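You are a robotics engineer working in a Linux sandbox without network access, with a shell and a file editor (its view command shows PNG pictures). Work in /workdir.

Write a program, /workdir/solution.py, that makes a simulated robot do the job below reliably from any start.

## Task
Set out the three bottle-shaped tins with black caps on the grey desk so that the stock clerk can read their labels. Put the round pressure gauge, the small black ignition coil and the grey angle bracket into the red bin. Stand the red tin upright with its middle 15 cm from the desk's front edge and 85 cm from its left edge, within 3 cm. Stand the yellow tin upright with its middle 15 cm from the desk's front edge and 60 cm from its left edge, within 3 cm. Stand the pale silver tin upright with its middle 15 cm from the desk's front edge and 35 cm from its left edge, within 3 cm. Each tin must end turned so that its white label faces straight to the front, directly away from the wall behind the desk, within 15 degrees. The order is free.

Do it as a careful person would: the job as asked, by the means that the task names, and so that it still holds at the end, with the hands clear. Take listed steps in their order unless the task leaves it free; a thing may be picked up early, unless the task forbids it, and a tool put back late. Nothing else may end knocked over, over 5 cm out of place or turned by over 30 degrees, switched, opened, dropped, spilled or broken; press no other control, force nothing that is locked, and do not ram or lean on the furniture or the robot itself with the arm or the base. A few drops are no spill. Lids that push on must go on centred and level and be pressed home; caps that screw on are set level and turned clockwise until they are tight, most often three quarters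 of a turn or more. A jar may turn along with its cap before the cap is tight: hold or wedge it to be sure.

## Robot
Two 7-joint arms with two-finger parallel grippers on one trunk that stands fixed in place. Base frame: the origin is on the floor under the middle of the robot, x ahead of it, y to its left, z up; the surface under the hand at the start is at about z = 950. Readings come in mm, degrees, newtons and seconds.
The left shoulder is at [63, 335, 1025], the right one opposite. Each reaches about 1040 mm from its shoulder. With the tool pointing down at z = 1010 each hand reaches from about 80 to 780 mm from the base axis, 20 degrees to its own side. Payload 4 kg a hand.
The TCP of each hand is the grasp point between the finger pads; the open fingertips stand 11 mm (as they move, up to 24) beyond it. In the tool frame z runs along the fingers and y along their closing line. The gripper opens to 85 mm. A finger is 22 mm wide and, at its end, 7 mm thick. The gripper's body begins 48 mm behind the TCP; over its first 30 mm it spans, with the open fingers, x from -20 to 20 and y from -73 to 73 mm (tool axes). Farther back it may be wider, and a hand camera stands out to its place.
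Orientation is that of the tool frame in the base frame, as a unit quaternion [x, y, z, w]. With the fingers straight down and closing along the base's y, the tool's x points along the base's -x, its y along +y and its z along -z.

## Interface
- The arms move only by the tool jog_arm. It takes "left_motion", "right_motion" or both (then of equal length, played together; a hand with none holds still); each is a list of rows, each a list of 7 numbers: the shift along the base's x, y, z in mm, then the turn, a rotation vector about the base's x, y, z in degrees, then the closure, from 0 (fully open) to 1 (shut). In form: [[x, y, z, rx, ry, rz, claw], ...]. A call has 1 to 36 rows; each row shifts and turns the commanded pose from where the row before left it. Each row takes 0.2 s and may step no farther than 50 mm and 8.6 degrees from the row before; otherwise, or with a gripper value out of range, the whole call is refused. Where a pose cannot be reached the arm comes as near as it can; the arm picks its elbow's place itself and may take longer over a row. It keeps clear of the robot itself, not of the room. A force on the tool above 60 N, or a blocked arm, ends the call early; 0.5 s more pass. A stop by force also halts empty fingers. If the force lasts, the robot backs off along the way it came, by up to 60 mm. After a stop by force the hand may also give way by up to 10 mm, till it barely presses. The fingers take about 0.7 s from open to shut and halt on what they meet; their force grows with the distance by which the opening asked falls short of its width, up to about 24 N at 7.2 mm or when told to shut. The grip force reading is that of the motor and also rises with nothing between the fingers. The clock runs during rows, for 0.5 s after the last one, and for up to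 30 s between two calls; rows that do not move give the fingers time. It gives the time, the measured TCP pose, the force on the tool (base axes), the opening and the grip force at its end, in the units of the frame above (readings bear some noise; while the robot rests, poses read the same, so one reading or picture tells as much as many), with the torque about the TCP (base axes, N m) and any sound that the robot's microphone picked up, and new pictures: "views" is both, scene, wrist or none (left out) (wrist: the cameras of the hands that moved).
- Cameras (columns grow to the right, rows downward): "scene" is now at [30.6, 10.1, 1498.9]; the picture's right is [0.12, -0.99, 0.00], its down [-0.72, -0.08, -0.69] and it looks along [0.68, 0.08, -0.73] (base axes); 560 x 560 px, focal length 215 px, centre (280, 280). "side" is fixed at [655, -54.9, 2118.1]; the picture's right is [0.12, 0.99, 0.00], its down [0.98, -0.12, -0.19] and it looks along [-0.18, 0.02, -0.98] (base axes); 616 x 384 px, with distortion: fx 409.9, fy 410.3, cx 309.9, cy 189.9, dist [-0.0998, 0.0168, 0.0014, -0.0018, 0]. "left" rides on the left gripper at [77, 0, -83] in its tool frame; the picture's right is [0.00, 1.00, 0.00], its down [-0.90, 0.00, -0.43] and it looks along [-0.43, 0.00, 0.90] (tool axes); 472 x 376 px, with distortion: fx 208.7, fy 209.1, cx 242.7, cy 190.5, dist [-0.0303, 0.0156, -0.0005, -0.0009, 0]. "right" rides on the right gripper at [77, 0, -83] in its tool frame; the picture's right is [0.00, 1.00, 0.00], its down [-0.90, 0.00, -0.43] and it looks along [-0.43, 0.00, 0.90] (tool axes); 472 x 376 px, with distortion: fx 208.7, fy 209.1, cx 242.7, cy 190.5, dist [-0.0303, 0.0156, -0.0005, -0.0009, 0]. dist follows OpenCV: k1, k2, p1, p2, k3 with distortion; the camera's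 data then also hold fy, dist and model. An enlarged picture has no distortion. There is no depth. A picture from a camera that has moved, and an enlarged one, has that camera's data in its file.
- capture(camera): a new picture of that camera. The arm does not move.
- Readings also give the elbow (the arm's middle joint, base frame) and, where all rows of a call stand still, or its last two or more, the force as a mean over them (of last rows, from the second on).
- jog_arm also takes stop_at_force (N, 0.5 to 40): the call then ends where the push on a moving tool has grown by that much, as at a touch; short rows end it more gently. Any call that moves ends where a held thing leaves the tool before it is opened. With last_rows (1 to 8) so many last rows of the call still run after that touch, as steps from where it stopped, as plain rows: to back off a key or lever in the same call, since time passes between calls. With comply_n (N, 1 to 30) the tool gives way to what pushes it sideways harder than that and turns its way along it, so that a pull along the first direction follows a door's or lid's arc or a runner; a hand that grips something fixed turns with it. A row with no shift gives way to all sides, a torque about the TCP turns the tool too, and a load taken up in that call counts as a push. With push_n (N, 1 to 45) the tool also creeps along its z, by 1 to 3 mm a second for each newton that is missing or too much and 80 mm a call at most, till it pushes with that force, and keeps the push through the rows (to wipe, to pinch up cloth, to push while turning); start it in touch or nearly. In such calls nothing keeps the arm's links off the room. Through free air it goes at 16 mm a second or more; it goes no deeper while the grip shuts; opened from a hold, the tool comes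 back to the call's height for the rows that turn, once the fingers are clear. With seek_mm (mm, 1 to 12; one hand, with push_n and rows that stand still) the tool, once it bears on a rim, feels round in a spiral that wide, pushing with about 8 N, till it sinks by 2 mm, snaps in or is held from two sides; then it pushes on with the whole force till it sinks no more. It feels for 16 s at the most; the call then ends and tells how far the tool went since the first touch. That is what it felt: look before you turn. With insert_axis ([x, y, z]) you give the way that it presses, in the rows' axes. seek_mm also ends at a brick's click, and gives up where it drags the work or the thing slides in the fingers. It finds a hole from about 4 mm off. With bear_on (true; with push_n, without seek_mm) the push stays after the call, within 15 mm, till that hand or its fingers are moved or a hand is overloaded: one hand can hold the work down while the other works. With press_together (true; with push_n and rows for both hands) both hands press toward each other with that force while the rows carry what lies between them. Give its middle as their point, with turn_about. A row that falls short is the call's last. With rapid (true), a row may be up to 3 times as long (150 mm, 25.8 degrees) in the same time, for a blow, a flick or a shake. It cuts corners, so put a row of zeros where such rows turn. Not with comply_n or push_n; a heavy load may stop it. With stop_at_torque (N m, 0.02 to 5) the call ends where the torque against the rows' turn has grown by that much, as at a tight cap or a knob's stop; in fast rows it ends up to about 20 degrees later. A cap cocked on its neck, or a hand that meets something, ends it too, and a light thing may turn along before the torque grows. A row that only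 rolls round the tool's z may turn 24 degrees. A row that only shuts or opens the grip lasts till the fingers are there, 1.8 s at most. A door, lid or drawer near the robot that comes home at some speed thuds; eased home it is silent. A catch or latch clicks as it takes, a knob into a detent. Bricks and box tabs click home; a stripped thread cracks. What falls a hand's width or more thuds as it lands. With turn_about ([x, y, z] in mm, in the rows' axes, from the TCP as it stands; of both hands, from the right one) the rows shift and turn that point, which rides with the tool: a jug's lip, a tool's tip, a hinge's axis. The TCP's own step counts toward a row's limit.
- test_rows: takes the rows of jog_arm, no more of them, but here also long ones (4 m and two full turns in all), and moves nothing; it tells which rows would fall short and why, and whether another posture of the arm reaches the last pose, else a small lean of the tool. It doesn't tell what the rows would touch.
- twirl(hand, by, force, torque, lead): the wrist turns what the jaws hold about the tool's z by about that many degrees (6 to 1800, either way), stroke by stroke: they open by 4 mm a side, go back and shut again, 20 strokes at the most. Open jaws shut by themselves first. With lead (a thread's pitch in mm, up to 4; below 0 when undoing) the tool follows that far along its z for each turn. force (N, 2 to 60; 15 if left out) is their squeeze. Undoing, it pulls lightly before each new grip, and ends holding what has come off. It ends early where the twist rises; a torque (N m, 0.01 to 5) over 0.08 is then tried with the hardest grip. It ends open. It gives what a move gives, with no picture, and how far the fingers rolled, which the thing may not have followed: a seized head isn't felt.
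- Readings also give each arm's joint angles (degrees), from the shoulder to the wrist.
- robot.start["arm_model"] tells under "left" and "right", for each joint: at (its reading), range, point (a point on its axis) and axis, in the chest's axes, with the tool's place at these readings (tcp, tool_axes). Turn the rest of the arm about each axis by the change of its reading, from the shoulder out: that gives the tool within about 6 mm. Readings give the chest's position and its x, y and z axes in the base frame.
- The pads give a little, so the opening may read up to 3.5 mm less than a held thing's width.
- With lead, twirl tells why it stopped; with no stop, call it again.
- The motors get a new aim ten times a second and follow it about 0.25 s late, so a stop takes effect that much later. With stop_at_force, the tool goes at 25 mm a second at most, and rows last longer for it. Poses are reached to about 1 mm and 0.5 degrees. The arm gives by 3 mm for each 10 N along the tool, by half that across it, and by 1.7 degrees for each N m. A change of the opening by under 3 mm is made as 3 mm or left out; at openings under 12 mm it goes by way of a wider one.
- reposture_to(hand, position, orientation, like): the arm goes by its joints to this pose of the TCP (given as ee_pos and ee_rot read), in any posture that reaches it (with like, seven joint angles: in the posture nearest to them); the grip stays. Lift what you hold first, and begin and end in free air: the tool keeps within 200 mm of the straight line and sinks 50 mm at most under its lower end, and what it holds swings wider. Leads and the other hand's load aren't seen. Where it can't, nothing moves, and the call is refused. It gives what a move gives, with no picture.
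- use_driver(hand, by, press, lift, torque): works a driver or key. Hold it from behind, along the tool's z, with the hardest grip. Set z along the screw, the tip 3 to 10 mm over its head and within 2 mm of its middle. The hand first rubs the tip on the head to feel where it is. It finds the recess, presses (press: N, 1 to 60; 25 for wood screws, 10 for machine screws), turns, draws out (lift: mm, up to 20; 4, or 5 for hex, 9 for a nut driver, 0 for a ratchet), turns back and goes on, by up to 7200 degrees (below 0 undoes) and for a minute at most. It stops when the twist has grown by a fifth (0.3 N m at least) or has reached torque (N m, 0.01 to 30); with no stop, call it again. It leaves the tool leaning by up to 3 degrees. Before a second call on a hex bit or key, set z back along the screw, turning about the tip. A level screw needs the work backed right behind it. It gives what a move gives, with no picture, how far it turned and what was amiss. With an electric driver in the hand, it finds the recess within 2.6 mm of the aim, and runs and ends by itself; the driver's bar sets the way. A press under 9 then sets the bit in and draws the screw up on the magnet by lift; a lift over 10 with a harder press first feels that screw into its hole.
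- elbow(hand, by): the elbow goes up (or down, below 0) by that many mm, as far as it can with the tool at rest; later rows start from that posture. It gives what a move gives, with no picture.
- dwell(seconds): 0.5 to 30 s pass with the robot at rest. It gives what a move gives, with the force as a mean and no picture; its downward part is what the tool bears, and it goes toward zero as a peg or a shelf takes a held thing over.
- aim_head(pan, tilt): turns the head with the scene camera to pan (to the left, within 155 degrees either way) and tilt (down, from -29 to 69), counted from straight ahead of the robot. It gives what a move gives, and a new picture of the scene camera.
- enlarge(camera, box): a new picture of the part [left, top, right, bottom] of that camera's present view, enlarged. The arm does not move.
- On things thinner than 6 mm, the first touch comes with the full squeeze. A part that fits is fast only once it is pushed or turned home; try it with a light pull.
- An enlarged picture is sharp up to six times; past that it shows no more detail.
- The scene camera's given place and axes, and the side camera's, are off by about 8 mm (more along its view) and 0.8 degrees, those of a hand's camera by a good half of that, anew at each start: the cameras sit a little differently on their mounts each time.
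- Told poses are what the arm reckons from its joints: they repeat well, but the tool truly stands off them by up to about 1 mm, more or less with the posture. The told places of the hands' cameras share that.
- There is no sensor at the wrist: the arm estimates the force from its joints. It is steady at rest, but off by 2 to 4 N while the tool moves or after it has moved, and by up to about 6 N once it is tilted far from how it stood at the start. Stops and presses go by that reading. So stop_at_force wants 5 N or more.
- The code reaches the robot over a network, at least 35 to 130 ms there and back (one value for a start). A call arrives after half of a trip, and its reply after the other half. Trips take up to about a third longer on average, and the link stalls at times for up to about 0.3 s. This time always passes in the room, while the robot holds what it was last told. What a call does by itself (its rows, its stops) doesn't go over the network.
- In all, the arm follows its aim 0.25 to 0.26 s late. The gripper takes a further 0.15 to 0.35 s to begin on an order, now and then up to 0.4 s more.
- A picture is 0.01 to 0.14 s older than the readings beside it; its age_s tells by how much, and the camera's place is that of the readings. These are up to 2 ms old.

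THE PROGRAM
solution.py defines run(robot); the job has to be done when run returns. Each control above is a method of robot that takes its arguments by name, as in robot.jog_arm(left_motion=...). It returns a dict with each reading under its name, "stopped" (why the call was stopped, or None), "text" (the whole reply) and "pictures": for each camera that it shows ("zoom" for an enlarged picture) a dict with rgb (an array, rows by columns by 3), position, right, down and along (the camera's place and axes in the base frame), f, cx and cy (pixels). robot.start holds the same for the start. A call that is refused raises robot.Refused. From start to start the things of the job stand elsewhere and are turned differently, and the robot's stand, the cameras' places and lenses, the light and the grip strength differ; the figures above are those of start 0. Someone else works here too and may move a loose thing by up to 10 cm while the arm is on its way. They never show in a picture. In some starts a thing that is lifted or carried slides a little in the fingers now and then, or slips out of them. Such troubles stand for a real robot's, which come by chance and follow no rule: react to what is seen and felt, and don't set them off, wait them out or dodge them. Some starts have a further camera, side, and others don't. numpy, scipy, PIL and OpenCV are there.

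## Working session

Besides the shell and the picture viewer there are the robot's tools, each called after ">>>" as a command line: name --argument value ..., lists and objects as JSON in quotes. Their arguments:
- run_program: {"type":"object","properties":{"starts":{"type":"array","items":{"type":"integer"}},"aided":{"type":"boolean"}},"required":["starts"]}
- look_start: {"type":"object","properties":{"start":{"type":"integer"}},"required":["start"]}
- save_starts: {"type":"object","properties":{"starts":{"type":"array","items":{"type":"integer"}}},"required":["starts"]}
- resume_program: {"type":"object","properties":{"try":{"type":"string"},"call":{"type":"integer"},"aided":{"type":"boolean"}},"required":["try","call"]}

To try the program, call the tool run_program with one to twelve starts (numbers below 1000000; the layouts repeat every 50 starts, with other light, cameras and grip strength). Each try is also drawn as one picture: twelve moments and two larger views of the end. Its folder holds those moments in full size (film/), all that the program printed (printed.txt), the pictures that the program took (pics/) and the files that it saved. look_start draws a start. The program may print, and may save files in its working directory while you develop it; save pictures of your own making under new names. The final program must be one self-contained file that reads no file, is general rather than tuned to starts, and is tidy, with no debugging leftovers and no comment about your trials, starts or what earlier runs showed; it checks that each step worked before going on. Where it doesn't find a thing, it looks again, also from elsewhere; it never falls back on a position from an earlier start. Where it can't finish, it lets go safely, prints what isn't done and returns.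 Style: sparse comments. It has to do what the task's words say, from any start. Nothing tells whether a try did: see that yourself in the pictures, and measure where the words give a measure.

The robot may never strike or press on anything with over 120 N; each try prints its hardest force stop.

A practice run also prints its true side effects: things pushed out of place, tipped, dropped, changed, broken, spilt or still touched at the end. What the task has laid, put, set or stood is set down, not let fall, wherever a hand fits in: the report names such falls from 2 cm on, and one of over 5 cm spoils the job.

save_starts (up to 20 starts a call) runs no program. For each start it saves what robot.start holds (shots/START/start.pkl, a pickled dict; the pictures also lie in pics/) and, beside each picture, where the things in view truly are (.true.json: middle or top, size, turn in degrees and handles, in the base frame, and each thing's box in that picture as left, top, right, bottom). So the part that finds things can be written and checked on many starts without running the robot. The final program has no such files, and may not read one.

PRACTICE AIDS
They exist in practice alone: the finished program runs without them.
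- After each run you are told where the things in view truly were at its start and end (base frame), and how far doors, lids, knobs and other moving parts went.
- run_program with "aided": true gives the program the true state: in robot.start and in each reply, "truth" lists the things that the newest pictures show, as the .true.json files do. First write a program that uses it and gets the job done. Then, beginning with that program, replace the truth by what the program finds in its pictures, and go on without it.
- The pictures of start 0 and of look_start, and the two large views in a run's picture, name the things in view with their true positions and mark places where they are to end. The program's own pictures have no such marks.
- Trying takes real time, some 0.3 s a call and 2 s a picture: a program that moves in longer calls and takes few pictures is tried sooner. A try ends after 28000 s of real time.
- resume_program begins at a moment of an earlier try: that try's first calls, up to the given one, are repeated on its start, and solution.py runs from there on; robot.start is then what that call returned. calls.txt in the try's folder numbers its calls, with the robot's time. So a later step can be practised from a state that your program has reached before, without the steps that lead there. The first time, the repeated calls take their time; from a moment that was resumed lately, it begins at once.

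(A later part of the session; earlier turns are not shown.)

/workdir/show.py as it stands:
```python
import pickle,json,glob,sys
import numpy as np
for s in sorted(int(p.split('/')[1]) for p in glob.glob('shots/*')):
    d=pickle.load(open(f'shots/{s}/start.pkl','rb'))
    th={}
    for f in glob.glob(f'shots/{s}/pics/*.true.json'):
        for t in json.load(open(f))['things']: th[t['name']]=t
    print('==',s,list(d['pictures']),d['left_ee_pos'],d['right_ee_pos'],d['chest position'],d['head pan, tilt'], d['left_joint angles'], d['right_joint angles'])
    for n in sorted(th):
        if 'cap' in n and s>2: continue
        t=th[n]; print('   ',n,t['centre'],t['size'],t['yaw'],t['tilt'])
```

```bash
cd /workdir; cat shots/1/pics/000_side.true.json | python3 -m json.tool --compact | head -c 3000; echo; sed -i "s/t=th\[n\]; print.*/t=th[n]; print('   ',n,t.get('centre',t.get('top')),t.get('size'),t.get('yaw'),t.get('tilt'))/" show.py; python3 show.py | cut -c1-200 | grep -v cap
```

```text
{"time_s":0.0,"things":[{"name":"pressure gauge","centre":[326.0,-157.0,963.0],"size":[64.0,93.0,26.0],"yaw":-169.0,"tilt":0,"foot_top_z":[950.0,976.0],"box":[268,177,298,199]},{"name":"parts bin","centre":[643.0,-380.0,980.0],"size":[160.0,300.0,60.0],"yaw":0.0,"tilt":0,"foot_top_z":[950.0,1010.0],"box":[113,217,235,305]},{"name":"ignition coil","centre":[293.0,-403.0,966.0],"size":[72.0,46.0,32.0],"yaw":34.0,"tilt":0,"foot_top_z":[950.0,982.0],"box":[208,152,220,172]},{"name":"engine bracket","centre":[415.0,53.0,965.0],"size":[90.0,50.0,30.0],"yaw":-13.0,"tilt":0,"foot_top_z":[950.0,980.0],"box":[325,217,353,251]},{"name":"empty petrol tin","centre":[616.0,-140.0,1036.0],"size":[96.0,96.0,172.0],"yaw":-10.0,"tilt":0,"foot_top_z":[950.0,1122.0],"box":[232,253,274,296]},{"name":"grey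 desk","top":[600.0,-110.0,950.0],"size":[1540.0,620.0],"yaw":-90.0},{"name":"empty oil tin","centre":[592.0,35.0,1036.0],"size":[96.0,96.0,172.0],"yaw":56.0,"tilt":0,"foot_top_z":[950.0,1122.0],"box":[299,263,336,306]},{"name":"sample tin","centre":[635.0,225.0,1036.0],"size":[96.0,96.0,172.0],"yaw":84.0,"tilt":0,"foot_top_z":[950.0,1122.0],"box":[359,300,404,342]},{"name":"empty petrol tin cap","centre":[616.0,-140.0,1116.0],"size":[45.0,45.0,18.0],"yaw":-10.0,"tilt":0,"foot_top_z":[1107.0,1125.0],"box":[239,258,258,277]},{"name":"empty oil tin cap","centre":[592.0,35.0,1116.0],"size":[45.0,45.0,18.0],"yaw":56.0,"tilt":0,"foot_top_z":[1107.0,1125.0],"box":[309,270,328,289]},{"name":"sample tin cap","centre":[635.0,225.0,1116.0],"size":[45.0,45.0,18.0],"yaw":84.0,"tilt":0,"foot_top_z":[1107.0,1125.0],"box":[378,309,398,329]},{"name":"end cover","centre":[496.0,-533.0,962.0],"size":[105.0,108.0,24.0],"yaw":-114.0,"tilt":0,"foot_top_z":[950.0,974.0],"box":[137,188,171,221]}]}

== 0 ['scene', 'right', 'left', 'side'] [457.5, 50.2, 1175.7] [386.2, -249.3, 1171.5] [-0.2, -0.2, 1024.7] [6.7, 46.6] [30.9, 26.1, -8.4, 49.1, 3.8, 105.1, 142.5] [-48.1, 19.2, -87.7, 78.6, 19.5, 100.
    empty oil tin [637.0, 71.0, 1036.0] [96.0, 96.0, 172.0] 8.0 0
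    empty petrol tin [648.0, -108.0, 1036.0] [96.0, 96.0, 172.0] 85.0 0
    end cover [534.0, -533.0, 962.0] [105.0, 108.0, 24.0] -114.0 0
    engine bracket [362.0, -71.0, 965.0] [90.0, 50.0, 30.0] 180.0 0
    ignition coil [400.0, -396.0, 966.0] [72.0, 46.0, 32.0] -12.0 0
    parts bin [682.0, -380.0, 980.0] [160.0, 300.0, 60.0] 0.0 0
    pressure gauge [397.0, -253.0, 963.0] [64.0, 93.0, 26.0] 125.0 0
    sample tin [641.0, 243.0, 1036.0] [96.0, 96.0, 172.0] 123.0 0
== 1 ['scene', 'right', 'left', 'side'] [361.9, 103.1, 1151.1] [399.9, -227.7, 1179.2] [0.3, 0.1, 1024.8] [-5.9, 41.5] [32.9, 8.9, -4.7, 77.5, 0.7, 93.6, 142.5] [132.6, -18.9, 91.8, 77.4, 19.3, 101.2,
    empty oil tin [592.0, 35.0, 1036.0] [96.0, 96.0, 172.0] 56.0 0
    empty petrol tin [616.0, -140.0, 1036.0] [96.0, 96.0, 172.0] -10.0 0
    end cover [496.0, -533.0, 962.0] [105.0, 108.0, 24.0] -114.0 0
    engine bracket [415.0, 53.0, 965.0] [90.0, 50.0, 30.0] -13.0 0
    grey desk [600.0, -110.0, 950.0] [1540.0, 620.0] -90.0 None
    ignition coil [293.0, -403.0, 966.0] [72.0, 46.0, 32.0] 34.0 0
    parts bin [643.0, -380.0, 980.0] [160.0, 300.0, 60.0] 0.0 0
    pressure gauge [326.0, -157.0, 963.0] [64.0, 93.0, 26.0] -169.0 0
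    sample tin [635.0, 225.0, 1036.0] [96.0, 96.0, 172.0] 84.0 0
== 2 ['scene', 'right', 'left', 'side'] [362.2, 101.4, 1151.0] [331.6, -177.3, 1225.8] [-0.1, -0.1, 1024.9] [-4.4, 43.0] [36.3, 8.9, -0.7, 77.4, 0.1, 93.7, 143.0] [28.3, 1.4, -0.9, 71.9, 0.0, 106.6, 1
    empty oil tin [536.0, 99.0, 1036.0] [96.0, 96.0, 172.0] -151.0 0
    empty petrol tin [556.0, -89.0, 1036.0] [96.0, 96.0, 172.0] 135.0 0
    end cover [426.0, -483.0, 962.0] [105.0, 108.0, 24.0] -114.0 0
    engine bracket [388.0, -91.0, 965.0] [90.0, 50.0, 30.0] -136.0 0
    grey desk [650.0, -60.0, 950.0] [1540.0, 620.0] -90.0 None
    ignition coil [334.0, -352.0, 966.0] [72.0, 46.0, 32.0] -159.0 0
    parts bin [574.0, -330.0, 980.0] [160.0, 300.0, 60.0] 0.0 0
    pressure gauge [392.0, -245.0, 963.0] [64.0, 93.0, 26.0] 98.0 0
    pump body [761.0, 215.0, 1035.0] [200.0, 200.0, 170.0] -97.0 0
    sample tin [505.0, 302.0, 1036.0] [96.0, 96.0, 172.0] -46.0 0
== 3 ['scene', 'right', 'left', 'side'] [370.4, 66.3, 1180.8] [302.9, -223.0, 1253.3] [0.1, 0.0, 1024.7] [5.6, 42.2] [36.4, 13.6, -5.3, 66.1, 1.3, 100.3, 138.7] [102.6, -12.7, 58.3, 72.9, 11.8, 113.5,
    empty oil tin [594.0, 78.0, 1036.0] [96.0, 96.0, 172.0] -96.0 0
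    empty petrol tin [639.0, -77.0, 1036.0] [96.0, 96.0, 172.0] 109.0 0
    engine bracket [436.0, 21.0, 965.0] [90.0, 50.0, 30.0] 79.0 0
    grey desk [650.0, -110.0, 950.0] [1540.0, 620.0] -90.0 None
    ignition coil [388.0, -278.0, 966.0] [72.0, 46.0, 32.0] -86.0 0
    parts bin [662.0, -380.0, 980.0] [160.0, 300.0, 60.0] 0.0 0
    pressure gauge [358.0, -439.0, 963.0] [64.0, 93.0, 26.0] 13.0 0
    sample tin [596.0, 214.0, 1036.0] [96.0, 96.0, 172.0] 81.0 0
== 4 ['scene', 'right', 'left', 'side'] [365.6, 88.3, 1151.1] [411.5, -206.2, 1151.2] [-0.1, 0.1, 1024.9] [-4.8, 54.3] [35.0, 10.5, -4.0, 75.5, 0.7, 94.0, 141.2] [-20.9, 13.6, -53.1, 77.1, 10.9, 94.5,
    empty oil tin [549.0, 94.0, 1036.0] [96.0, 96.0, 172.0] -90.0 0
    empty petrol tin [516.0, -77.0, 1036.0] [96.0, 96.0, 172.0] -132.0 0
    end cover [398.0, -483.0, 962.0] [105.0, 108.0, 24.0] -114.0 0
    engine bracket [369.0, 197.0, 965.0] [90.0, 50.0, 30.0] -28.0 0
    grey desk [600.0, -60.0, 950.0] [1540.0, 620.0] -90.0 None
    ignition coil [280.0, -344.0, 966.0] [72.0, 46.0, 32.0] 147.0 0
    parts bin [546.0, -330.0, 980.0] [160.0, 300.0, 60.0] 0.0 0
    pressure gauge [336.0, -233.0, 963.0] [64.0, 93.0, 26.0] -155.0 0
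    pump body [734.0, 215.0, 1035.0] [200.0, 200.0, 170.0] -97.0 0
    sample tin [543.0, 217.0, 1036.0] [96.0, 96.0, 172.0] 113.0 0
    seal box [739.0, -9.0, 980.0] [110.0, 75.0, 60.0] -104.0 0
    silencer [761.0, -180.0, 977.0] [120.0, 90.0, 55.0] -83.0 0
== 5 ['scene', 'right', 'left', 'side'] [360.0, 109.1, 1151.3] [331.2, -179.1, 1221.6] [-0.1, 0.0, 1024.8] [10.3, 50.4] [24.5, 8.6, -14.2, 78.1, 2.1, 93.5, 141.6] [27.9, 1.1, -1.0, 73.1, 0.0, 105.7, 1
    empty oil tin [567.0, 185.0, 1036.0] [96.0, 96.0, 172.0] -103.0 0
    empty petrol tin [589.0, 2.0, 1036.0] [96.0, 96.0, 172.0] 135.0 0
    end cover [472.0, -456.0, 962.0] [105.0, 108.0, 24.0] -114.0 0
    engine bracket [393.0, 154.0, 965.0] [90.0, 50.0, 30.0] -68.0 0
    grey desk [650.0, -110.0, 950.0] [1540.0, 620.0] -90.0 None
    ignition coil [432.0, -326.0, 966.0] [72.0, 46.0, 32.0] 71.0 0
    parts bin [620.0, -303.0, 980.0] [160.0, 300.0, 60.0] 0.0 0
    pressure gauge [412.0, -119.0, 963.0] [64.0, 93.0, 26.0] 173.0 0
    sample tin [596.0, 321.0, 1036.0] [96.0, 96.0, 172.0] -147.0 0
== 6 ['scene', 'right', 'left', 'side'] [341.0, 158.8, 1224.9] [327.7, -183.5, 1221.1] [0.1, 0.1, 1024.7] [-4.6, 47.2] [29.6, 3.9, -1.8, 69.5, 0.1, 106.7, 148.7] [30.4, 0.3, 2.1, 74.0, -0.1, 105.7, 15
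    empty oil tin [618.0, 155.0, 1036.0] [96.0, 96.0, 172.0] 4.0 0
    empty petrol tin [629.0, 14.0, 1036.0] [96.0, 96.0, 172.0] 32.0 0
    end cover [472.0, -433.0, 962.0] [105.0, 108.0, 24.0] -114.0 0
    engine bracket [469.0, 165.0, 965.0] [90.0, 50.0, 30.0] -109.0 0
    grey desk [650.0, -60.0, 950.0] [1540.0, 620.0] -90.0 None
    ignition coil [346.0, -354.0, 966.0] [72.0, 46.0, 32.0] -49.0 0
    parts bin [620.0, -280.0, 980.0] [160.0, 300.0, 60.0] 0.0 0
    pressure gauge [411.0, 7.0, 963.0] [64.0, 93.0, 26.0] 163.0 0
    sample tin [569.0, 310.0, 1036.0] [96.0, 96.0, 172.0] -70.0 0
== 7 ['scene', 'right', 'left', 'side'] [361.2, 107.5, 1185.6] [368.1, -276.2, 1151.0] [0.1, -0.2, 1024.8] [0.6, 52.0] [31.6, 8.9, -5.9, 71.1, 1.0, 99.8, 142.8] [114.8, -26.4, 69.7, 89.0, 25.0, 99.7, 
    empty oil tin [617.0, 38.0, 1036.0] [96.0, 96.0, 172.0] -16.0 0
    empty petrol tin [599.0, -108.0, 1036.0] [96.0, 96.0, 172.0] 47.0 0
    end cover [497.0, -533.0, 962.0] [105.0, 108.0, 24.0] -114.0 0
    engine bracket [450.0, 137.0, 965.0] [90.0, 50.0, 30.0] 175.0 0
    ignition coil [344.0, -538.0, 966.0] [72.0, 46.0, 32.0] -43.0 0
    parts bin [645.0, -380.0, 980.0] [160.0, 300.0, 60.0] 0.0 0
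    pressure gauge [348.0, -144.0, 963.0] [64.0, 93.0, 26.0] 103.0 0
    sample tin [622.0, 209.0, 1036.0] [96.0, 96.0, 172.0] 22.0 0
== 8 ['scene', 'right', 'left', 'side'] [363.6, 97.4, 1150.9] [367.4, -277.8, 1174.8] [0.0, -0.0, 1024.9] [-6.7, 45.5] [35.8, 9.4, -1.8, 76.8, 0.3, 93.8, 142.4] [114.5, -24.7, 70.1, 84.5, 23.8, 103.2,
    empty oil tin [557.0, 58.0, 1036.0] [96.0, 96.0, 172.0] 107.0 0
    empty petrol tin [604.0, -101.0, 1036.0] [96.0, 96.0, 172.0] 42.0 0
    end cover [490.0, -533.0, 962.0] [105.0, 108.0, 24.0] -114.0 0
    engine bracket [476.0, -96.0, 965.0] [90.0, 50.0, 30.0] -104.0 0
    ignition coil [323.0, -518.0, 966.0] [72.0, 46.0, 32.0] 25.0 0
    parts bin [638.0, -380.0, 980.0] [160.0, 300.0, 60.0] 0.0 0
    pressure gauge [481.0, -240.0, 963.0] [64.0, 93.0, 26.0] -154.0 0
    sample tin [560.0, 292.0, 1036.0] [96.0, 96.0, 172.0] -164.0 0
== 9 ['scene', 'right', 'left', 'side'] [360.6, 106.9, 1181.8] [375.0, -266.9, 1150.8] [0.1, -0.1, 1024.6] [-6.6, 38.7] [33.5, 8.9, -3.6, 71.8, 0.6, 99.4, 143.0] [121.1, -29.6, 69.6, 87.9, 28.4, 101.7
    empty oil tin [645.0, 58.0, 1036.0] [96.0, 96.0, 172.0] -101.0 0
    empty petrol tin [645.0, -86.0, 1036.0] [96.0, 96.0, 172.0] -168.0 0
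    end cover [512.0, -533.0, 962.0] [105.0, 108.0, 24.0] -114.0 0
    engine bracket [487.0, -36.0, 965.0] [90.0, 50.0, 30.0] 73.0 0
    grey desk [600.0, -110.0, 950.0] [1540.0, 620.0] -90.0 None
    ignition coil [356.0, -509.0, 966.0] [72.0, 46.0, 32.0] 149.0 0
    parts bin [551.0, -350.0, 980.0] [160.0, 300.0, 60.0] 87.0 0
    pressure gauge [397.0, -180.0, 963.0] [64.0, 93.0, 26.0] -104.0 0
    sample tin [607.0, 221.0, 1036.0] [96.0, 96.0, 172.0] 159.0 0
== 10 ['scene', 'right', 'left', 'side'] [400.4, 226.4, 1151.3] [354.5, -123.6, 1150.8] [-0.1, 0.1, 1024.9] [-3.4, 47.0] [-20.3, 9.0, -44.5, 80.1, 6.2, 93.4, 156.5] [22.5, 6.8, -14.3, 80.2, 1.6, 93.2,
    empty oil tin [550.0, 213.0, 1036.0] [96.0, 96.0, 172.0] -10.0 0
    empty petrol tin [594.0, 61.0, 1036.0] [96.0, 96.0, 172.0] 57.0 0
    end cover [422.0, -400.0, 962.0] [105.0, 108.0, 24.0] -113.0 0
    engine bracket [388.0, 91.0, 965.0] [90.0, 50.0, 30.0] -157.0 0
    grey desk [600.0, -60.0, 950.0] [1540.0, 620.0] -90.0 None
    ignition coil [296.0, -280.0, 966.0] [72.0, 46.0, 32.0] 127.0 0
    parts bin [570.0, -247.0, 980.0] [160.0, 300.0, 60.0] 0.0 0
    pressure gauge [345.0, -67.0, 963.0] [64.0, 93.0, 26.0] -129.0 0
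    pump body [758.0, 298.0, 1035.0] [200.0, 200.0, 170.0] -97.0 0
    sample tin [556.0, 386.0, 1036.0] [96.0, 96.0, 172.0] -167.0 0
    seal box [763.0, 74.0, 980.0] [110.0, 75.0, 60.0] -104.0 0
== 11 ['scene', 'right', 'left', 'side'] [369.3, 71.0, 1191.6] [383.4, -254.8, 1150.6] [-0.2, 0.1, 1024.5] [-7.1, 46.3] [38.2, 13.3, -2.2, 64.5, 0.5, 102.3, 139.8] [124.1, -27.9, 74.0, 86.4, 27.2, 100
    empty oil tin [628.0, 84.0, 1036.0] [96.0, 96.0, 172.0] 94.0 0
    empty petrol tin [593.0, -73.0, 1036.0] [96.0, 96.0, 172.0] 138.0 0
    end cover [476.0, -533.0, 962.0] [105.0, 108.0, 24.0] -114.0 0
    engine bracket [364.0, -101.0, 965.0] [90.0, 50.0, 30.0] 46.0 0
    ignition coil [294.0, -422.0, 966.0] [72.0, 46.0, 32.0] -106.0 0
    parts bin [624.0, -380.0, 980.0] [160.0, 300.0, 60.0] 0.0 0
    pressure gauge [388.0, -230.0, 963.0] [64.0, 93.0, 26.0] -45.0 0
    sample tin [596.0, 220.0, 1036.0] [96.0, 96.0, 172.0] 35.0 0
== 12 ['scene', 'right', 'left', 'side'] [370.5, 66.6, 1151.2] [364.3, -280.6, 1150.9] [-0.1, 0.1, 1024.9] [2.5, 43.9] [37.5, 12.9, -3.5, 72.4, 0.8, 94.7, 139.1] [108.4, -21.6, 71.0, 89.5, 20.5, 97.4,
    empty oil tin [507.0, 53.0, 1036.0] [96.0, 96.0, 172.0] -143.0 0
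    empty petrol tin [499.0, -157.0, 1036.0] [96.0, 96.0, 172.0] -26.0 0
    end cover [385.0, -583.0, 962.0] [105.0, 108.0, 24.0] -114.0 0
    engine bracket [388.0, -18.0, 965.0] [90.0, 50.0, 30.0] 92.0 0
    grey desk [600.0, -160.0, 950.0] [1540.0, 620.0] -90.0 None
    ignition coil [320.0, -427.0, 966.0] [72.0, 46.0, 32.0] -32.0 0
    parts bin [533.0, -430.0, 980.0] [160.0, 300.0, 60.0] 0.0 0
    pressure gauge [334.0, -300.0, 963.0] [64.0, 93.0, 26.0] 157.0 0
    pump body [721.0, 115.0, 1035.0] [200.0, 200.0, 170.0] -97.0 0
    sample tin [508.0, 212.0, 1036.0] [96.0, 96.0, 172.0] -70.0 0
    seal box [726.0, -109.0, 980.0] [110.0, 75.0, 60.0] -104.0 0
    silencer [748.0, -280.0, 977.0] [120.0, 90.0, 55.0] -83.0 0
== 13 ['scene', 'right', 'left', 'side'] [364.8, 93.2, 1150.9] [385.9, -248.9, 1177.4] [0.0, 0.0, 1024.8] [6.4, 44.2] [29.0, 10.3, -11.0, 75.9, 2.0, 93.9, 140.3] [120.9, -14.4, 88.9, 80.6, 14.4, 99.5,
    empty oil tin [625.0, 58.0, 1036.0] [96.0, 96.0, 172.0] 11.0 0
    empty petrol tin [580.0, -99.0, 1036.0] [96.0, 96.0, 172.0] -142.0 0
    end cover [522.0, -525.0, 962.0] [105.0, 108.0, 24.0] -114.0 0
    engine bracket [427.0, 65.0, 965.0] [90.0, 50.0, 30.0] 103.0 0
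    grey desk [700.0, -160.0, 950.0] [1540.0, 620.0] -90.0 None
    ignition coil [399.0, -316.0, 966.0] [72.0, 46.0, 32.0] -97.0 0
    parts bin [670.0, -372.0, 980.0] [160.0, 300.0, 60.0] 0.0 0
    pressure gauge [409.0, -187.0, 963.0] [64.0, 93.0, 26.0] 97.0 0
    sample tin [594.0, 245.0, 1036.0] [96.0, 96.0, 172.0] -118.0 0
== 14 ['scene', 'right', 'left', 'side'] [361.7, 102.9, 1150.6] [317.6, -202.0, 1234.6] [0.0, -0.2, 1024.7] [-3.2, 43.6] [37.6, 8.8, 1.0, 77.7, -0.1, 93.6, 143.4] [108.7, -10.4, 66.6, 74.7, 10.2, 109.
    empty oil tin [680.0, 104.0, 1036.0] [96.0, 96.0, 172.0] -59.0 0
    empty petrol tin [703.0, -93.0, 1036.0] [96.0, 96.0, 172.0] 34.0 0
    engine bracket [500.0, -123.0, 965.0] [90.0, 50.0, 30.0] -179.0 0
    grey desk [700.0, -60.0, 950.0] [1540.0, 620.0] -90.0 None
    ignition coil [397.0, -359.0, 966.0] [72.0, 46.0, 32.0] 6.0 0
    parts bin [722.0, -330.0, 980.0] [160.0, 300.0, 60.0] 0.0 0
    pressure gauge [571.0, -351.0, 963.0] [64.0, 93.0, 26.0] 107.0 0
    sample tin [671.0, 235.0, 1036.0] [96.0, 96.0, 172.0] 180.0 0
== 15 ['scene', 'right', 'left', 'side'] [364.3, 94.1, 1150.8] [383.7, -253.5, 1151.2] [0.0, -0.1, 1024.9] [-1.8, 43.4] [35.6, 9.8, -2.5, 76.4, 0.5, 93.8, 142.0] [-49.9, 25.4, -97.1, 83.2, 25.6, 99.2,
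    empty oil tin [656.0, 107.0, 1036.0] [96.0, 96.0, 172.0] -111.0 0
    empty petrol tin [641.0, -42.0, 1036.0] [96.0, 96.0, 172.0] -63.0 0
    end cover [522.0, -447.0, 962.0] [105.0, 108.0, 24.0] -114.0 0
    engine bracket [403.0, 76.0, 965.0] [90.0, 50.0, 30.0] 64.0 0
    ignition coil [396.0, -402.0, 966.0] [72.0, 46.0, 32.0] 115.0 0
    parts bin [670.0, -294.0, 980.0] [160.0, 300.0, 60.0] 0.0 0
    pressure gauge [401.0, -282.0, 963.0] [64.0, 93.0, 26.0] -56.0 0
    sample tin [596.0, 321.0, 1036.0] [96.0, 96.0, 172.0] -43.0 0
    seal box [451.0, -609.0, 980.0] [110.0, 75.0, 60.0] -71.0 0
== 16 ['scene', 'right', 'left', 'side'] [364.0, 94.0, 1150.6] [407.3, -212.3, 1151.3] [-0.2, -0.1, 1024.9] [6.4, 51.2] [38.1, 9.8, 0.6, 76.5, -0.1, 93.8, 142.4] [-30.4, 16.6, -67.5, 78.0, 15.3, 95.3,
    empty oil tin [571.0, 85.0, 1036.0] [96.0, 96.0, 172.0] -173.0 0
    empty petrol tin [603.0, -53.0, 1036.0] [96.0, 96.0, 172.0] 101.0 0
    end cover [486.0, -533.0, 962.0] [105.0, 108.0, 24.0] -114.0 0
    engine bracket [455.0, 137.0, 965.0] [90.0, 50.0, 30.0] -167.0 0
    grey desk [700.0, -110.0, 950.0] [1540.0, 620.0] -90.0 None
    ignition coil [436.0, -309.0, 966.0] [72.0, 46.0, 32.0] 4.0 0
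    parts bin [633.0, -380.0, 980.0] [160.0, 300.0, 60.0] 0.0 0
    pressure gauge [477.0, -202.0, 963.0] [64.0, 93.0, 26.0] 70.0 0
    sample tin [614.0, 216.0, 1036.0] [96.0, 96.0, 172.0] 4.0 0
== 17 ['scene', 'right', 'left', 'side'] [429.1, 165.2, 1150.8] [341.6, -156.3, 1230.1] [0.1, 0.1, 1024.8] [-6.1, 52.9] [-1.7, 15.6, -36.2, 72.1, 9.2, 95.2, 147.3] [31.3, 4.3, -0.2, 68.1, 0.0, 107.6, 
    empty oil tin [534.0, 154.0, 1036.0] [96.0, 96.0, 172.0] -145.0 0
    empty petrol tin [498.0, -22.0, 1036.0] [96.0, 96.0, 172.0] -119.0 0
    end cover [422.0, -467.0, 962.0] [105.0, 108.0, 24.0] -114.0 0
    engine bracket [287.0, 156.0, 965.0] [90.0, 50.0, 30.0] 0.0 0
    grey desk [600.0, -110.0, 950.0] [1540.0, 620.0] -90.0 None
    ignition coil [316.0, -215.0, 966.0] [72.0, 46.0, 32.0] -165.0 0
    parts bin [604.0, -294.0, 980.0] [160.0, 300.0, 60.0] 2.0 0
    pressure gauge [434.0, -193.0, 963.0] [64.0, 93.0, 26.0] -1.0 0
    pump body [758.0, 231.0, 1035.0] [200.0, 200.0, 170.0] -97.0 0
    sample tin [510.0, 310.0, 1036.0] [96.0, 96.0, 172.0] 61.0 0
    seal box [763.0, 8.0, 980.0] [110.0, 75.0, 60.0] -104.0 0
== 18 ['scene', 'right', 'left', 'side'] [359.9, 108.3, 1151.1] [331.9, -177.7, 1190.7] [0.1, 0.1, 1024.7] [-6.6, 54.1] [34.4, 8.2, -2.3, 78.4, 0.3, 93.5, 143.5] [30.2, 0.3, 1.2, 79.7, 0.0, 100.0, 150
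    empty oil tin [503.0, 132.0, 1036.0] [96.0, 96.0, 172.0] 145.0 0
    empty petrol tin [567.0, -36.0, 1036.0] [96.0, 96.0, 172.0] 118.0 0
    end cover [422.0, -442.0, 962.0] [105.0, 108.0, 24.0] -114.0 0
    engine bracket [326.0, 18.0, 965.0] [90.0, 50.0, 30.0] -105.0 0
    grey desk [600.0, -110.0, 950.0] [1540.0, 620.0] -90.0 None
    ignition coil [350.0, -306.0, 966.0] [72.0, 46.0, 32.0] 163.0 0
    parts bin [570.0, -289.0, 980.0] [160.0, 300.0, 60.0] 0.0 0
    pressure gauge [346.0, -121.0, 963.0] [64.0, 93.0, 26.0] -90.0 0
    pump body [758.0, 256.0, 1035.0] [200.0, 200.0, 170.0] -97.0 0
    sample tin [514.0, 312.0, 1036.0] [96.0, 96.0, 172.0] -133.0 0
    seal box [763.0, 32.0, 980.0] [110.0, 75.0, 60.0] -104.0 0
== 19 ['scene', 'right', 'left', 'side'] [345.8, 148.6, 1187.1] [414.3, -200.2, 1150.7] [0.0, -0.0, 1024.6] [-1.5, 42.6] [24.5, 4.3, -8.6, 76.2, 0.7, 99.7, 146.9] [-20.6, 15.0, -55.0, 76.4, 12.1, 94.9
    empty oil tin [517.0, 146.0, 1036.0] [96.0, 96.0, 172.0] 15.0 0
    empty petrol tin [506.0, -77.0, 1036.0] [96.0, 96.0, 172.0] 171.0 0
    end cover [433.0, -483.0, 962.0] [105.0, 108.0, 24.0] -114.0 0
    engine bracket [364.0, 195.0, 965.0] [90.0, 50.0, 30.0] 72.0 0
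    grey desk [650.0, -60.0, 950.0] [1540.0, 620.0] -90.0 None
    ignition coil [349.0, -323.0, 966.0] [72.0, 46.0, 32.0] 106.0 0
    parts bin [581.0, -330.0, 980.0] [160.0, 300.0, 60.0] 0.0 0
    pressure gauge [402.0, -205.0, 963.0] [64.0, 93.0, 26.0] -138.0 0
    sample tin [521.0, 301.0, 1036.0] [96.0, 96.0, 172.0] 3.0 0
    seal box [782.0, -382.0, 980.0] [110.0, 75.0, 60.0] -93.0 0
    silencer [796.0, -180.0, 977.0] [120.0, 90.0, 55.0] -83.0 0
== 20 ['scene', 'right', 'left', 'side'] [364.3, 95.4, 1177.5] [412.4, -203.8, 1151.0] [-0.1, 0.0, 1024.6] [9.0, 40.0] [35.8, 10.2, -2.3, 71.1, 0.6, 98.8, 142.0] [-21.1, 14.2, -54.3, 76.9, 11.5, 94.6,
    empty oil tin [603.0, 109.0, 1036.0] [96.0, 96.0, 172.0] -151.0 0
    empty petrol tin [613.0, -39.0, 1036.0] [96.0, 96.0, 172.0] -25.0 0
    end cover [522.0, -488.0, 962.0] [105.0, 108.0, 24.0] -114.0 0
    engine bracket [487.0, 24.0, 965.0] [90.0, 50.0, 30.0] 81.0 0
    grey desk [700.0, -110.0, 950.0] [1540.0, 620.0] -90.0 None
    ignition coil [469.0, -304.0, 966.0] [72.0, 46.0, 32.0] 148.0 0
    parts bin [698.0, -284.0, 980.0] [160.0, 300.0, 60.0] 3.0 0
    pressure gauge [479.0, -94.0, 963.0] [64.0, 93.0, 26.0] -45.0 0
    sample tin [660.0, 292.0, 1036.0] [96.0, 96.0, 172.0] -159.0 0
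== 21 ['scene', 'right', 'left', 'side'] [362.7, 98.2, 1151.0] [339.0, -163.7, 1194.8] [0.0, 0.1, 1024.8] [-3.9, 52.3] [37.0, 9.3, -0.3, 77.0, 0.1, 93.8, 142.7] [30.7, 2.2, 0.3, 77.0, -0.2, 100.8, 149
    empty oil tin [531.0, 147.0, 1036.0] [96.0, 96.0, 172.0] 1.0 0
    empty petrol tin [556.0, -17.0, 1036.0] [96.0, 96.0, 172.0] 54.0 0
    end cover [435.0, -483.0, 962.0] [105.0, 108.0, 24.0] -114.0 0
    engine bracket [417.0, 21.0, 965.0] [90.0, 50.0, 30.0] -147.0 0
    grey desk [650.0, -60.0, 950.0] [1540.0, 620.0] -90.0 None
    ignition coil [341.0, -340.0, 966.0] [72.0, 46.0, 32.0] -25.0 0
    parts bin [583.0, -330.0, 980.0] [160.0, 300.0, 60.0] 0.0 0
    pressure gauge [387.0, -113.0, 963.0] [64.0, 93.0, 26.0] -51.0 0
    pump body [771.0, 215.0, 1035.0] [200.0, 200.0, 170.0] -97.0 0
    sample tin [523.0, 294.0, 1036.0] [96.0, 96.0, 172.0] 71.0 0
== 22 ['scene', 'right', 'left', 'side'] [359.5, 110.3, 1151.4] [389.4, -245.6, 1151.8] [0.0, 0.1, 1024.8] [8.8, 46.5] [34.5, 7.9, -1.8, 78.6, 0.2, 93.5, 143.7] [-47.5, 22.0, -90.4, 82.0, 22.3, 97.5, 
    empty oil tin [582.0, 140.0, 1036.0] [96.0, 96.0, 172.0] -133.0 0
    empty petrol tin [587.0, -89.0, 1036.0] [96.0, 96.0, 172.0] 140.0 0
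    end cover [472.0, -496.0, 962.0] [105.0, 108.0, 24.0] -114.0 0
    engine bracket [344.0, 27.0, 965.0] [90.0, 50.0, 30.0] 29.0 0
    grey desk [650.0, -110.0, 950.0] [1540.0, 620.0] -90.0 None
    ignition coil [474.0, -300.0, 966.0] [72.0, 46.0, 32.0] -7.0 0
    parts bin [620.0, -343.0, 980.0] [160.0, 300.0, 60.0] 0.0 0
    pressure gauge [347.0, -252.0, 963.0] [64.0, 93.0, 26.0] -112.0 0
    sample tin [564.0, 298.0, 1036.0] [96.0, 96.0, 172.0] 86.0 0
    seal box [401.0, -657.0, 980.0] [110.0, 75.0, 60.0] -71.0 0
== 23 ['scene', 'right', 'left', 'side'] [353.2, 129.1, 1150.8] [388.6, -245.8, 1151.4] [-0.1, -0.2, 1024.8] [9.3, 48.3] [12.6, 6.9, -25.1, 80.6, 3.0, 93.2, 142.6] [-47.7, 22.0, -90.6, 82.1, 22.3, 97.
    empty oil tin [548.0, 89.0, 1036.0] [96.0, 96.0, 172.0] 156.0 0
    empty petrol tin [593.0, -90.0, 1036.0] [96.0, 96.0, 172.0] -148.0 0
    end cover [472.0, -487.0, 962.0] [105.0, 108.0, 24.0] -114.0 0
    engine bracket [346.0, 211.0, 965.0] [90.0, 50.0, 30.0] 137.0 0
    ignition coil [392.0, -107.0, 966.0] [72.0, 46.0, 32.0] -162.0 0
    parts bin [620.0, -334.0, 980.0] [160.0, 300.0, 60.0] 0.0 0
    pressure gauge [435.0, -311.0, 963.0] [64.0, 93.0, 26.0] -128.0 0
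    sample tin [602.0, 294.0, 1036.0] [96.0, 96.0, 172.0] -145.0 0
    seal box [401.0, -648.0, 980.0] [110.0, 75.0, 60.0] -71.0 0
== 24 ['scene', 'right', 'left', 'side'] [366.7, 84.9, 1151.1] [368.1, -276.5, 1150.8] [0.0, -0.0, 1025.0] [-7.9, 49.2] [35.8, 10.9, -3.4, 75.0, 0.7, 94.1, 140.9] [109.7, -21.0, 72.7, 89.1, 20.2, 97.0
    empty oil tin [520.0, 42.0, 1036.0] [96.0, 96.0, 172.0] -147.0 0
    empty petrol tin [553.0, -110.0, 1036.0] [96.0, 96.0, 172.0] -121.0 0
    end cover [422.0, -491.0, 962.0] [105.0, 108.0, 24.0] -114.0 0
    engine bracket [367.0, 104.0, 965.0] [90.0, 50.0, 30.0] 71.0 0
    ignition coil [342.0, -344.0, 966.0] [72.0, 46.0, 32.0] -52.0 0
    parts bin [570.0, -338.0, 980.0] [160.0, 300.0, 60.0] 0.0 0
    pressure gauge [317.0, -76.0, 963.0] [64.0, 93.0, 26.0] -146.0 0
    pump body [758.0, 207.0, 1035.0] [200.0, 200.0, 170.0] -97.0 0
    sample tin [566.0, 189.0, 1036.0] [96.0, 96.0, 172.0] -16.0 0
    seal box [763.0, -17.0, 980.0] [110.0, 75.0, 60.0] -104.0 0
== 25 ['scene', 'right', 'left', 'side'] [358.4, 115.8, 1151.5] [331.4, -176.4, 1221.4] [0.0, 0.1, 1024.8] [-2.5, 45.0] [23.8, 7.8, -14.0, 79.0, 1.9, 93.4, 142.5] [28.2, 1.3, -0.9, 72.9, -0.2, 105.8, 
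    empty oil tin [714.0, 154.0, 1036.0] [96.0, 96.0, 172.0] 112.0 0
    empty petrol tin [718.0, -21.0, 1036.0] [96.0, 96.0, 172.0] 26.0 0
    engine bracket [535.0, 4.0, 965.0] [90.0, 50.0, 30.0] -10.0 0
    grey desk [700.0, -60.0, 950.0] [1540.0, 620.0] -90.0 None
    ignition coil [464.0, -349.0, 966.0] [72.0, 46.0, 32.0] -29.0 0
    parts bin [737.0, -330.0, 980.0] [160.0, 300.0, 60.0] 0.0 0
    pressure gauge [396.0, -124.0, 963.0] [64.0, 93.0, 26.0] -168.0 0
    sample tin [697.0, 310.0, 1036.0] [96.0, 96.0, 172.0] -150.0 0
== 26 ['scene', 'right', 'left', 'side'] [369.0, 73.9, 1150.9] [299.4, -228.1, 1238.3] [-0.0, -0.1, 1024.7] [7.3, 44.1] [34.7, 12.3, -6.4, 73.4, 1.4, 94.4, 139.2] [85.6, -10.6, 48.0, 76.9, 8.5, 110.0,
    empty oil tin [590.0, 91.0, 1036.0] [96.0, 96.0, 172.0] -109.0 0
    empty petrol tin [645.0, -80.0, 1036.0] [96.0, 96.0, 172.0] 53.0 0
    end cover [472.0, -503.0, 962.0] [105.0, 108.0, 24.0] -114.0 0
    engine bracket [381.0, -30.0, 965.0] [90.0, 50.0, 30.0] 140.0 0
    grey desk [650.0, -110.0, 950.0] [1540.0, 620.0] -90.0 None
    ignition coil [467.0, -349.0, 966.0] [72.0, 46.0, 32.0] 132.0 0
    parts bin [620.0, -350.0, 980.0] [160.0, 300.0, 60.0] 0.0 0
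    pressure gauge [394.0, -167.0, 963.0] [64.0, 93.0, 26.0] -76.0 0
    sample tin [610.0, 255.0, 1036.0] [96.0, 96.0, 172.0] 19.0 0
== 27 ['scene', 'right', 'left', 'side'] [357.8, 117.7, 1150.5] [427.5, -336.0, 1150.9] [0.1, 0.3, 1024.9] [9.0, 40.4] [25.1, 7.6, -12.2, 79.3, 1.6, 93.3, 142.9] [120.3, -32.3, 79.0, 81.0, 32.7, 103.4
    empty oil tin [616.0, 48.0, 1036.0] [96.0, 96.0, 172.0] 124.0 0
    empty petrol tin [603.0, -122.0, 1036.0] [96.0, 96.0, 172.0] -115.0 0
    end cover [472.0, -501.0, 962.0] [105.0, 108.0, 24.0] -114.0 0
    engine bracket [349.0, 16.0, 965.0] [90.0, 50.0, 30.0] 104.0 0
    grey desk [650.0, -110.0, 950.0] [1540.0, 620.0] -90.0 None
    ignition coil [455.0, -387.0, 966.0] [72.0, 46.0, 32.0] 179.0 0
    parts bin [620.0, -348.0, 980.0] [160.0, 300.0, 60.0] 0.0 0
    pliers [607.0, -695.0, 958.0] [173.0, 40.0, 16.0] -91.0 1
    pressure gauge [433.0, -179.0, 963.0] [64.0, 93.0, 26.0] -119.0 0
    sample tin [630.0, 285.0, 1036.0] [96.0, 96.0, 172.0] 8.0 0
    seal box [821.0, -401.0, 980.0] [110.0, 75.0, 60.0] -93.0 0
== 28 ['scene', 'right', 'left', 'side'] [366.3, 85.7, 1150.6] [386.5, -248.6, 1151.4] [-0.0, -0.0, 1024.8] [8.7, 51.9] [37.7, 10.8, -0.9, 75.2, 0.2, 94.1, 141.4] [124.0, -24.8, 77.9, 85.7, 24.6, 98.8
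    empty oil tin [587.0, 93.0, 1036.0] [96.0, 96.0, 172.0] 142.0 0
    empty petrol tin [616.0, -113.0, 1036.0] [96.0, 96.0, 172.0] -138.0 0
    end cover [472.0, -499.0, 962.0] [105.0, 108.0, 24.0] -114.0 0
    engine bracket [465.0, -106.0, 965.0] [90.0, 50.0, 30.0] 132.0 0
    ignition coil [467.0, -222.0, 966.0] [72.0, 46.0, 32.0] 180.0 0
    parts bin [620.0, -346.0, 980.0] [160.0, 300.0, 60.0] 0.0 0
    pressure gauge [341.0, 4.0, 963.0] [64.0, 93.0, 26.0] 64.0 0
    sample tin [581.0, 258.0, 1036.0] [96.0, 96.0, 172.0] -144.0 0
    seal box [401.0, -661.0, 980.0] [110.0, 75.0, 60.0] -71.0 0
== 29 ['scene', 'right', 'left', 'side'] [353.8, 127.9, 1150.8] [331.3, -177.7, 1201.1] [-0.1, 0.1, 1024.7] [-4.5, 42.7] [12.9, 7.1, -25.1, 80.4, 3.0, 93.2, 142.4] [30.5, 0.5, 1.4, 77.6, -0.1, 101.9, 
    empty oil tin [645.0, 123.0, 1036.0] [96.0, 96.0, 172.0] -165.0 0
    empty petrol tin [694.0, -68.0, 1036.0] [96.0, 96.0, 172.0] 137.0 0
    end cover [523.0, -483.0, 962.0] [105.0, 108.0, 24.0] -114.0 0
    engine bracket [362.0, 9.0, 965.0] [90.0, 50.0, 30.0] 90.0 0
    grey desk [650.0, -60.0, 950.0] [1540.0, 620.0] -90.0 None
    ignition coil [359.0, -354.0, 966.0] [72.0, 46.0, 32.0] 28.0 0
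    parts bin [661.0, -285.0, 980.0] [160.0, 300.0, 60.0] 88.0 0
    pressure gauge [480.0, 39.0, 963.0] [64.0, 93.0, 26.0] -127.0 0
    sample tin [632.0, 289.0, 1036.0] [96.0, 96.0, 172.0] -38.0 0
```

```bash
cd /workdir; mkdir -p v; cat > mont.py <<'E'
import pickle,sys,cv2,numpy as np
cam=sys.argv[1]; ss=[int(a) for a in sys.argv[3:]]; nc=int(sys.argv[2])
ims=[]
for s in ss:
    d=pickle.load(open(f'shots/{s}/start.pkl','rb'))
    im=d['pictures'][cam]['rgb'][:,:,::-1].copy()
    cv2.putText(im,str(s),(5,20),0,0.7,(0,255,255),2)
    ims.append(im)
h=max(i.shape[0] for i in ims); w=max(i.shape[1] for i in ims)
ims=[cv2.copyMakeBorder(i,0,h-i.shape[0],0,w-i.shape[1],0) for i in ims]
while len(ims)%nc: ims.append(ims[0]*0)
cv2.imwrite(f'v/m_{cam}.png',np.vstack([np.hstack(ims[i:i+nc]) for i in range(0,len(ims),nc)]))
E
python3 mont.py side 3 0 1 2 3 4 5 9 12 14 17 25 29; python3 mont.py scene 3 0 1 2 9 12 25; python3 - <<'E'
import pickle
for s in range(0,30,3):
    d=pickle.load(open(f'shots/{s}/start.pkl','rb'))
    for c,p in d['pictures'].items(): print(s,c,p['rgb'].shape,p['position'],p['along'],p['f'],p.get('dist'))
E
```

```text
0 scene (560, 560, 3) [  30.6   10.1 1498.9] [ 0.6824  0.0796 -0.7266] 215.4 None
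0 right (376, 472, 3) [ 310.2 -249.8 1254. ] [ 4.309e-01 -2.000e-04 -9.025e-01] 208.7 [-0.0303  0.0156 -0.0005 -0.0009  0.    ]
0 left (376, 472, 3) [ 381.3   50.3 1259.2] [ 4.307e-01 -3.000e-04 -9.024e-01] 208.7 [-0.0303  0.0156 -0.0005 -0.0009  0.    ]
0 side (384, 616, 3) [ 655.   -54.9 2118.1] [-0.1845  0.0225 -0.9826] 409.9 [-0.0998  0.0168  0.0014 -0.0018  0.    ]
3 scene (560, 560, 3) [  34.7    8.9 1505.7] [ 0.7369  0.072  -0.6721] 246.5 None
3 right (376, 472, 3) [ 226.1 -221.8 1335.5] [ 4.305e-01 -2.000e-04 -9.026e-01] 208.7 [-0.0303  0.0156 -0.0005 -0.0009  0.    ]
3 left (376, 472, 3) [ 292.7   67.  1264.2] [ 4.304e-01  3.000e-04 -9.026e-01] 208.7 [-0.0303  0.0156 -0.0005 -0.0009  0.    ]
3 side (384, 616, 3) [ 661.2 -290.4 2087.7] [-0.2099  0.1768 -0.9616] 295.5 [-0.0998  0.0168  0.0014 -0.0018  0.    ]
6 scene (560, 560, 3) [  30.4   -6.9 1498.1] [ 0.6775 -0.0542 -0.7335] 208.5 None
6 right (376, 472, 3) [ 251.8 -184.7 1303.8] [ 4.296e-01  4.000e-04 -9.030e-01] 208.7 [-0.0303  0.0156 -0.0005 -0.0009  0.    ]
6 left (376, 472, 3) [ 265.1  158.5 1308.6] [ 4.292e-01  1.000e-04 -9.032e-01] 208.7 [-0.0303  0.0156 -0.0005 -0.0009  0.    ]
6 side (384, 616, 3) [ 518.9  223.9 2056.3] [-0.1358 -0.2052 -0.9693] 356.9 [-0.0998  0.0168  0.0014 -0.0018  0.    ]
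9 scene (560, 560, 3) [  37.4  -10.8 1511.4] [ 0.7749 -0.0893 -0.6257] 189.1 None
9 right (376, 472, 3) [ 297.3 -268.1 1233.4] [ 0.4349 -0.0011 -0.9005] 208.7 [-0.0303  0.0156 -0.0005 -0.0009  0.    ]
9 left (376, 472, 3) [ 284.4  106.  1265.6] [ 4.309e-01  8.000e-04 -9.024e-01] 208.7 [-0.0303  0.0156 -0.0005 -0.0009  0.    ]
9 side (384, 616, 3) [ 590.9 -408.8 2040.1] [-0.174   0.2989 -0.9383] 322.8 [-0.0998  0.0168  0.0014 -0.0018  0.    ]
12 scene (560, 560, 3) [  33.6    3.8 1503.2] [ 0.7201  0.0311 -0.6932] 261.9 None
12 right (376, 472, 3) [ 288.9 -280.2 1233.7] [ 4.298e-01 -2.000e-04 -9.029e-01] 208.7 [-0.0303  0.0156 -0.0005 -0.0009  0.    ]
12 left (376, 472, 3) [ 293.8   67.7 1234.4] [ 4.308e-01 -2.000e-04 -9.024e-01] 208.7 [-0.0303  0.0156 -0.0005 -0.0009  0.    ]
12 side (384, 616, 3) [ 712.9  -72.9 2057.7] [-0.3777 -0.0144 -0.9258] 454.0 [-0.0998  0.0168  0.0014 -0.0018  0.    ]
15 scene (560, 560, 3) [  34.2   -2.8 1504. ] [ 0.7265 -0.0226 -0.6868] 210.4 None
15 right (376, 472, 3) [ 306.7 -254.5 1233.5] [ 4.322e-01 -8.000e-04 -9.018e-01] 208.7 [-0.0303  0.0156 -0.0005 -0.0009  0.    ]
15 left (376, 472, 3) [ 287.7   93.4 1234.1] [ 4.319e-01 -9.000e-04 -9.019e-01] 208.7 [-0.0303  0.0156 -0.0005 -0.0009  0.    ]
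15 side (384, 616, 3) [ 494.5   56.5 2105.9] [-0.1178 -0.0849 -0.9894] 346.4 [-0.0998  0.0168  0.0014 -0.0018  0.    ]
18 scene (560, 560, 3) [  22.6   -9.  1488.1] [ 0.5823 -0.0672 -0.8102] 209.0 None
18 right (376, 472, 3) [ 256.  -177.7 1273.4] [ 0.4301 -0.0014 -0.9028] 208.7 [-0.0303  0.0156 -0.0005 -0.0009  0.    ]
18 left (376, 472, 3) [ 284.   108.5 1234.3] [ 4.298e-01 -3.000e-04 -9.029e-01] 208.7 [-0.0303  0.0156 -0.0005 -0.0009  0.    ]
18 side (384, 616, 3) [ 500.9  -16.2 2064.6] [-0.1195  0.0342 -0.9923] 375.2 [-0.0998  0.0168  0.0014 -0.0018  0.    ]
21 scene (560, 560, 3) [  25.1   -5.6 1490.6] [ 0.6099 -0.0422 -0.7913] 215.6 None
21 right (376, 472, 3) [ 261.5 -162.6 1277.6] [ 0.4293  0.0015 -0.9032] 208.7 [-0.0303  0.0156 -0.0005 -0.0009  0.    ]
21 left (376, 472, 3) [ 285.2   98.3 1234.6] [ 0.4296  0.0015 -0.903 ] 208.7 [-0.0303  0.0156 -0.0005 -0.0009  0.    ]
21 side (384, 616, 3) [ 600.5  121.1 2076.6] [-0.2153 -0.1086 -0.9705] 432.7 [-0.0998  0.0168  0.0014 -0.0018  0.    ]
24 scene (560, 560, 3) [  27.8  -11.5 1495.1] [ 0.6473 -0.0895 -0.757 ] 200.7 None
24 right (376, 472, 3) [ 290.9 -277.5 1233.2] [ 4.308e-01 -3.000e-04 -9.024e-01] 208.7 [-0.0303  0.0156 -0.0005 -0.0009  0.    ]
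24 left (376, 472, 3) [ 290.4   84.1 1234.5] [ 0.4305  0.0011 -0.9026] 208.7 [-0.0303  0.0156 -0.0005 -0.0009  0.    ]
24 side (384, 616, 3) [ 492.6 -162.  2088.6] [-0.1433  0.0887 -0.9857] 312.7 [-0.0998  0.0168  0.0014 -0.0018  0.    ]
27 scene (560, 560, 3) [  35.7   14.5 1508.8] [ 0.7528  0.1185 -0.6475] 247.4 None
27 right (376, 472, 3) [ 350.3 -337.4 1233.5] [ 4.310e-01 -4.000e-04 -9.023e-01] 208.7 [-0.0303  0.0156 -0.0005 -0.0009  0.    ]
27 left (376, 472, 3) [ 281.4  116.7 1234.2] [ 4.292e-01  7.000e-04 -9.032e-01] 208.7 [-0.0303  0.0156 -0.0005 -0.0009  0.    ]
27 side (384, 616, 3) [ 749.   -45.4 2043.5] [-0.3134  0.0187 -0.9494] 457.9 [-0.0998  0.0168  0.0014 -0.0018  0.    ]
```

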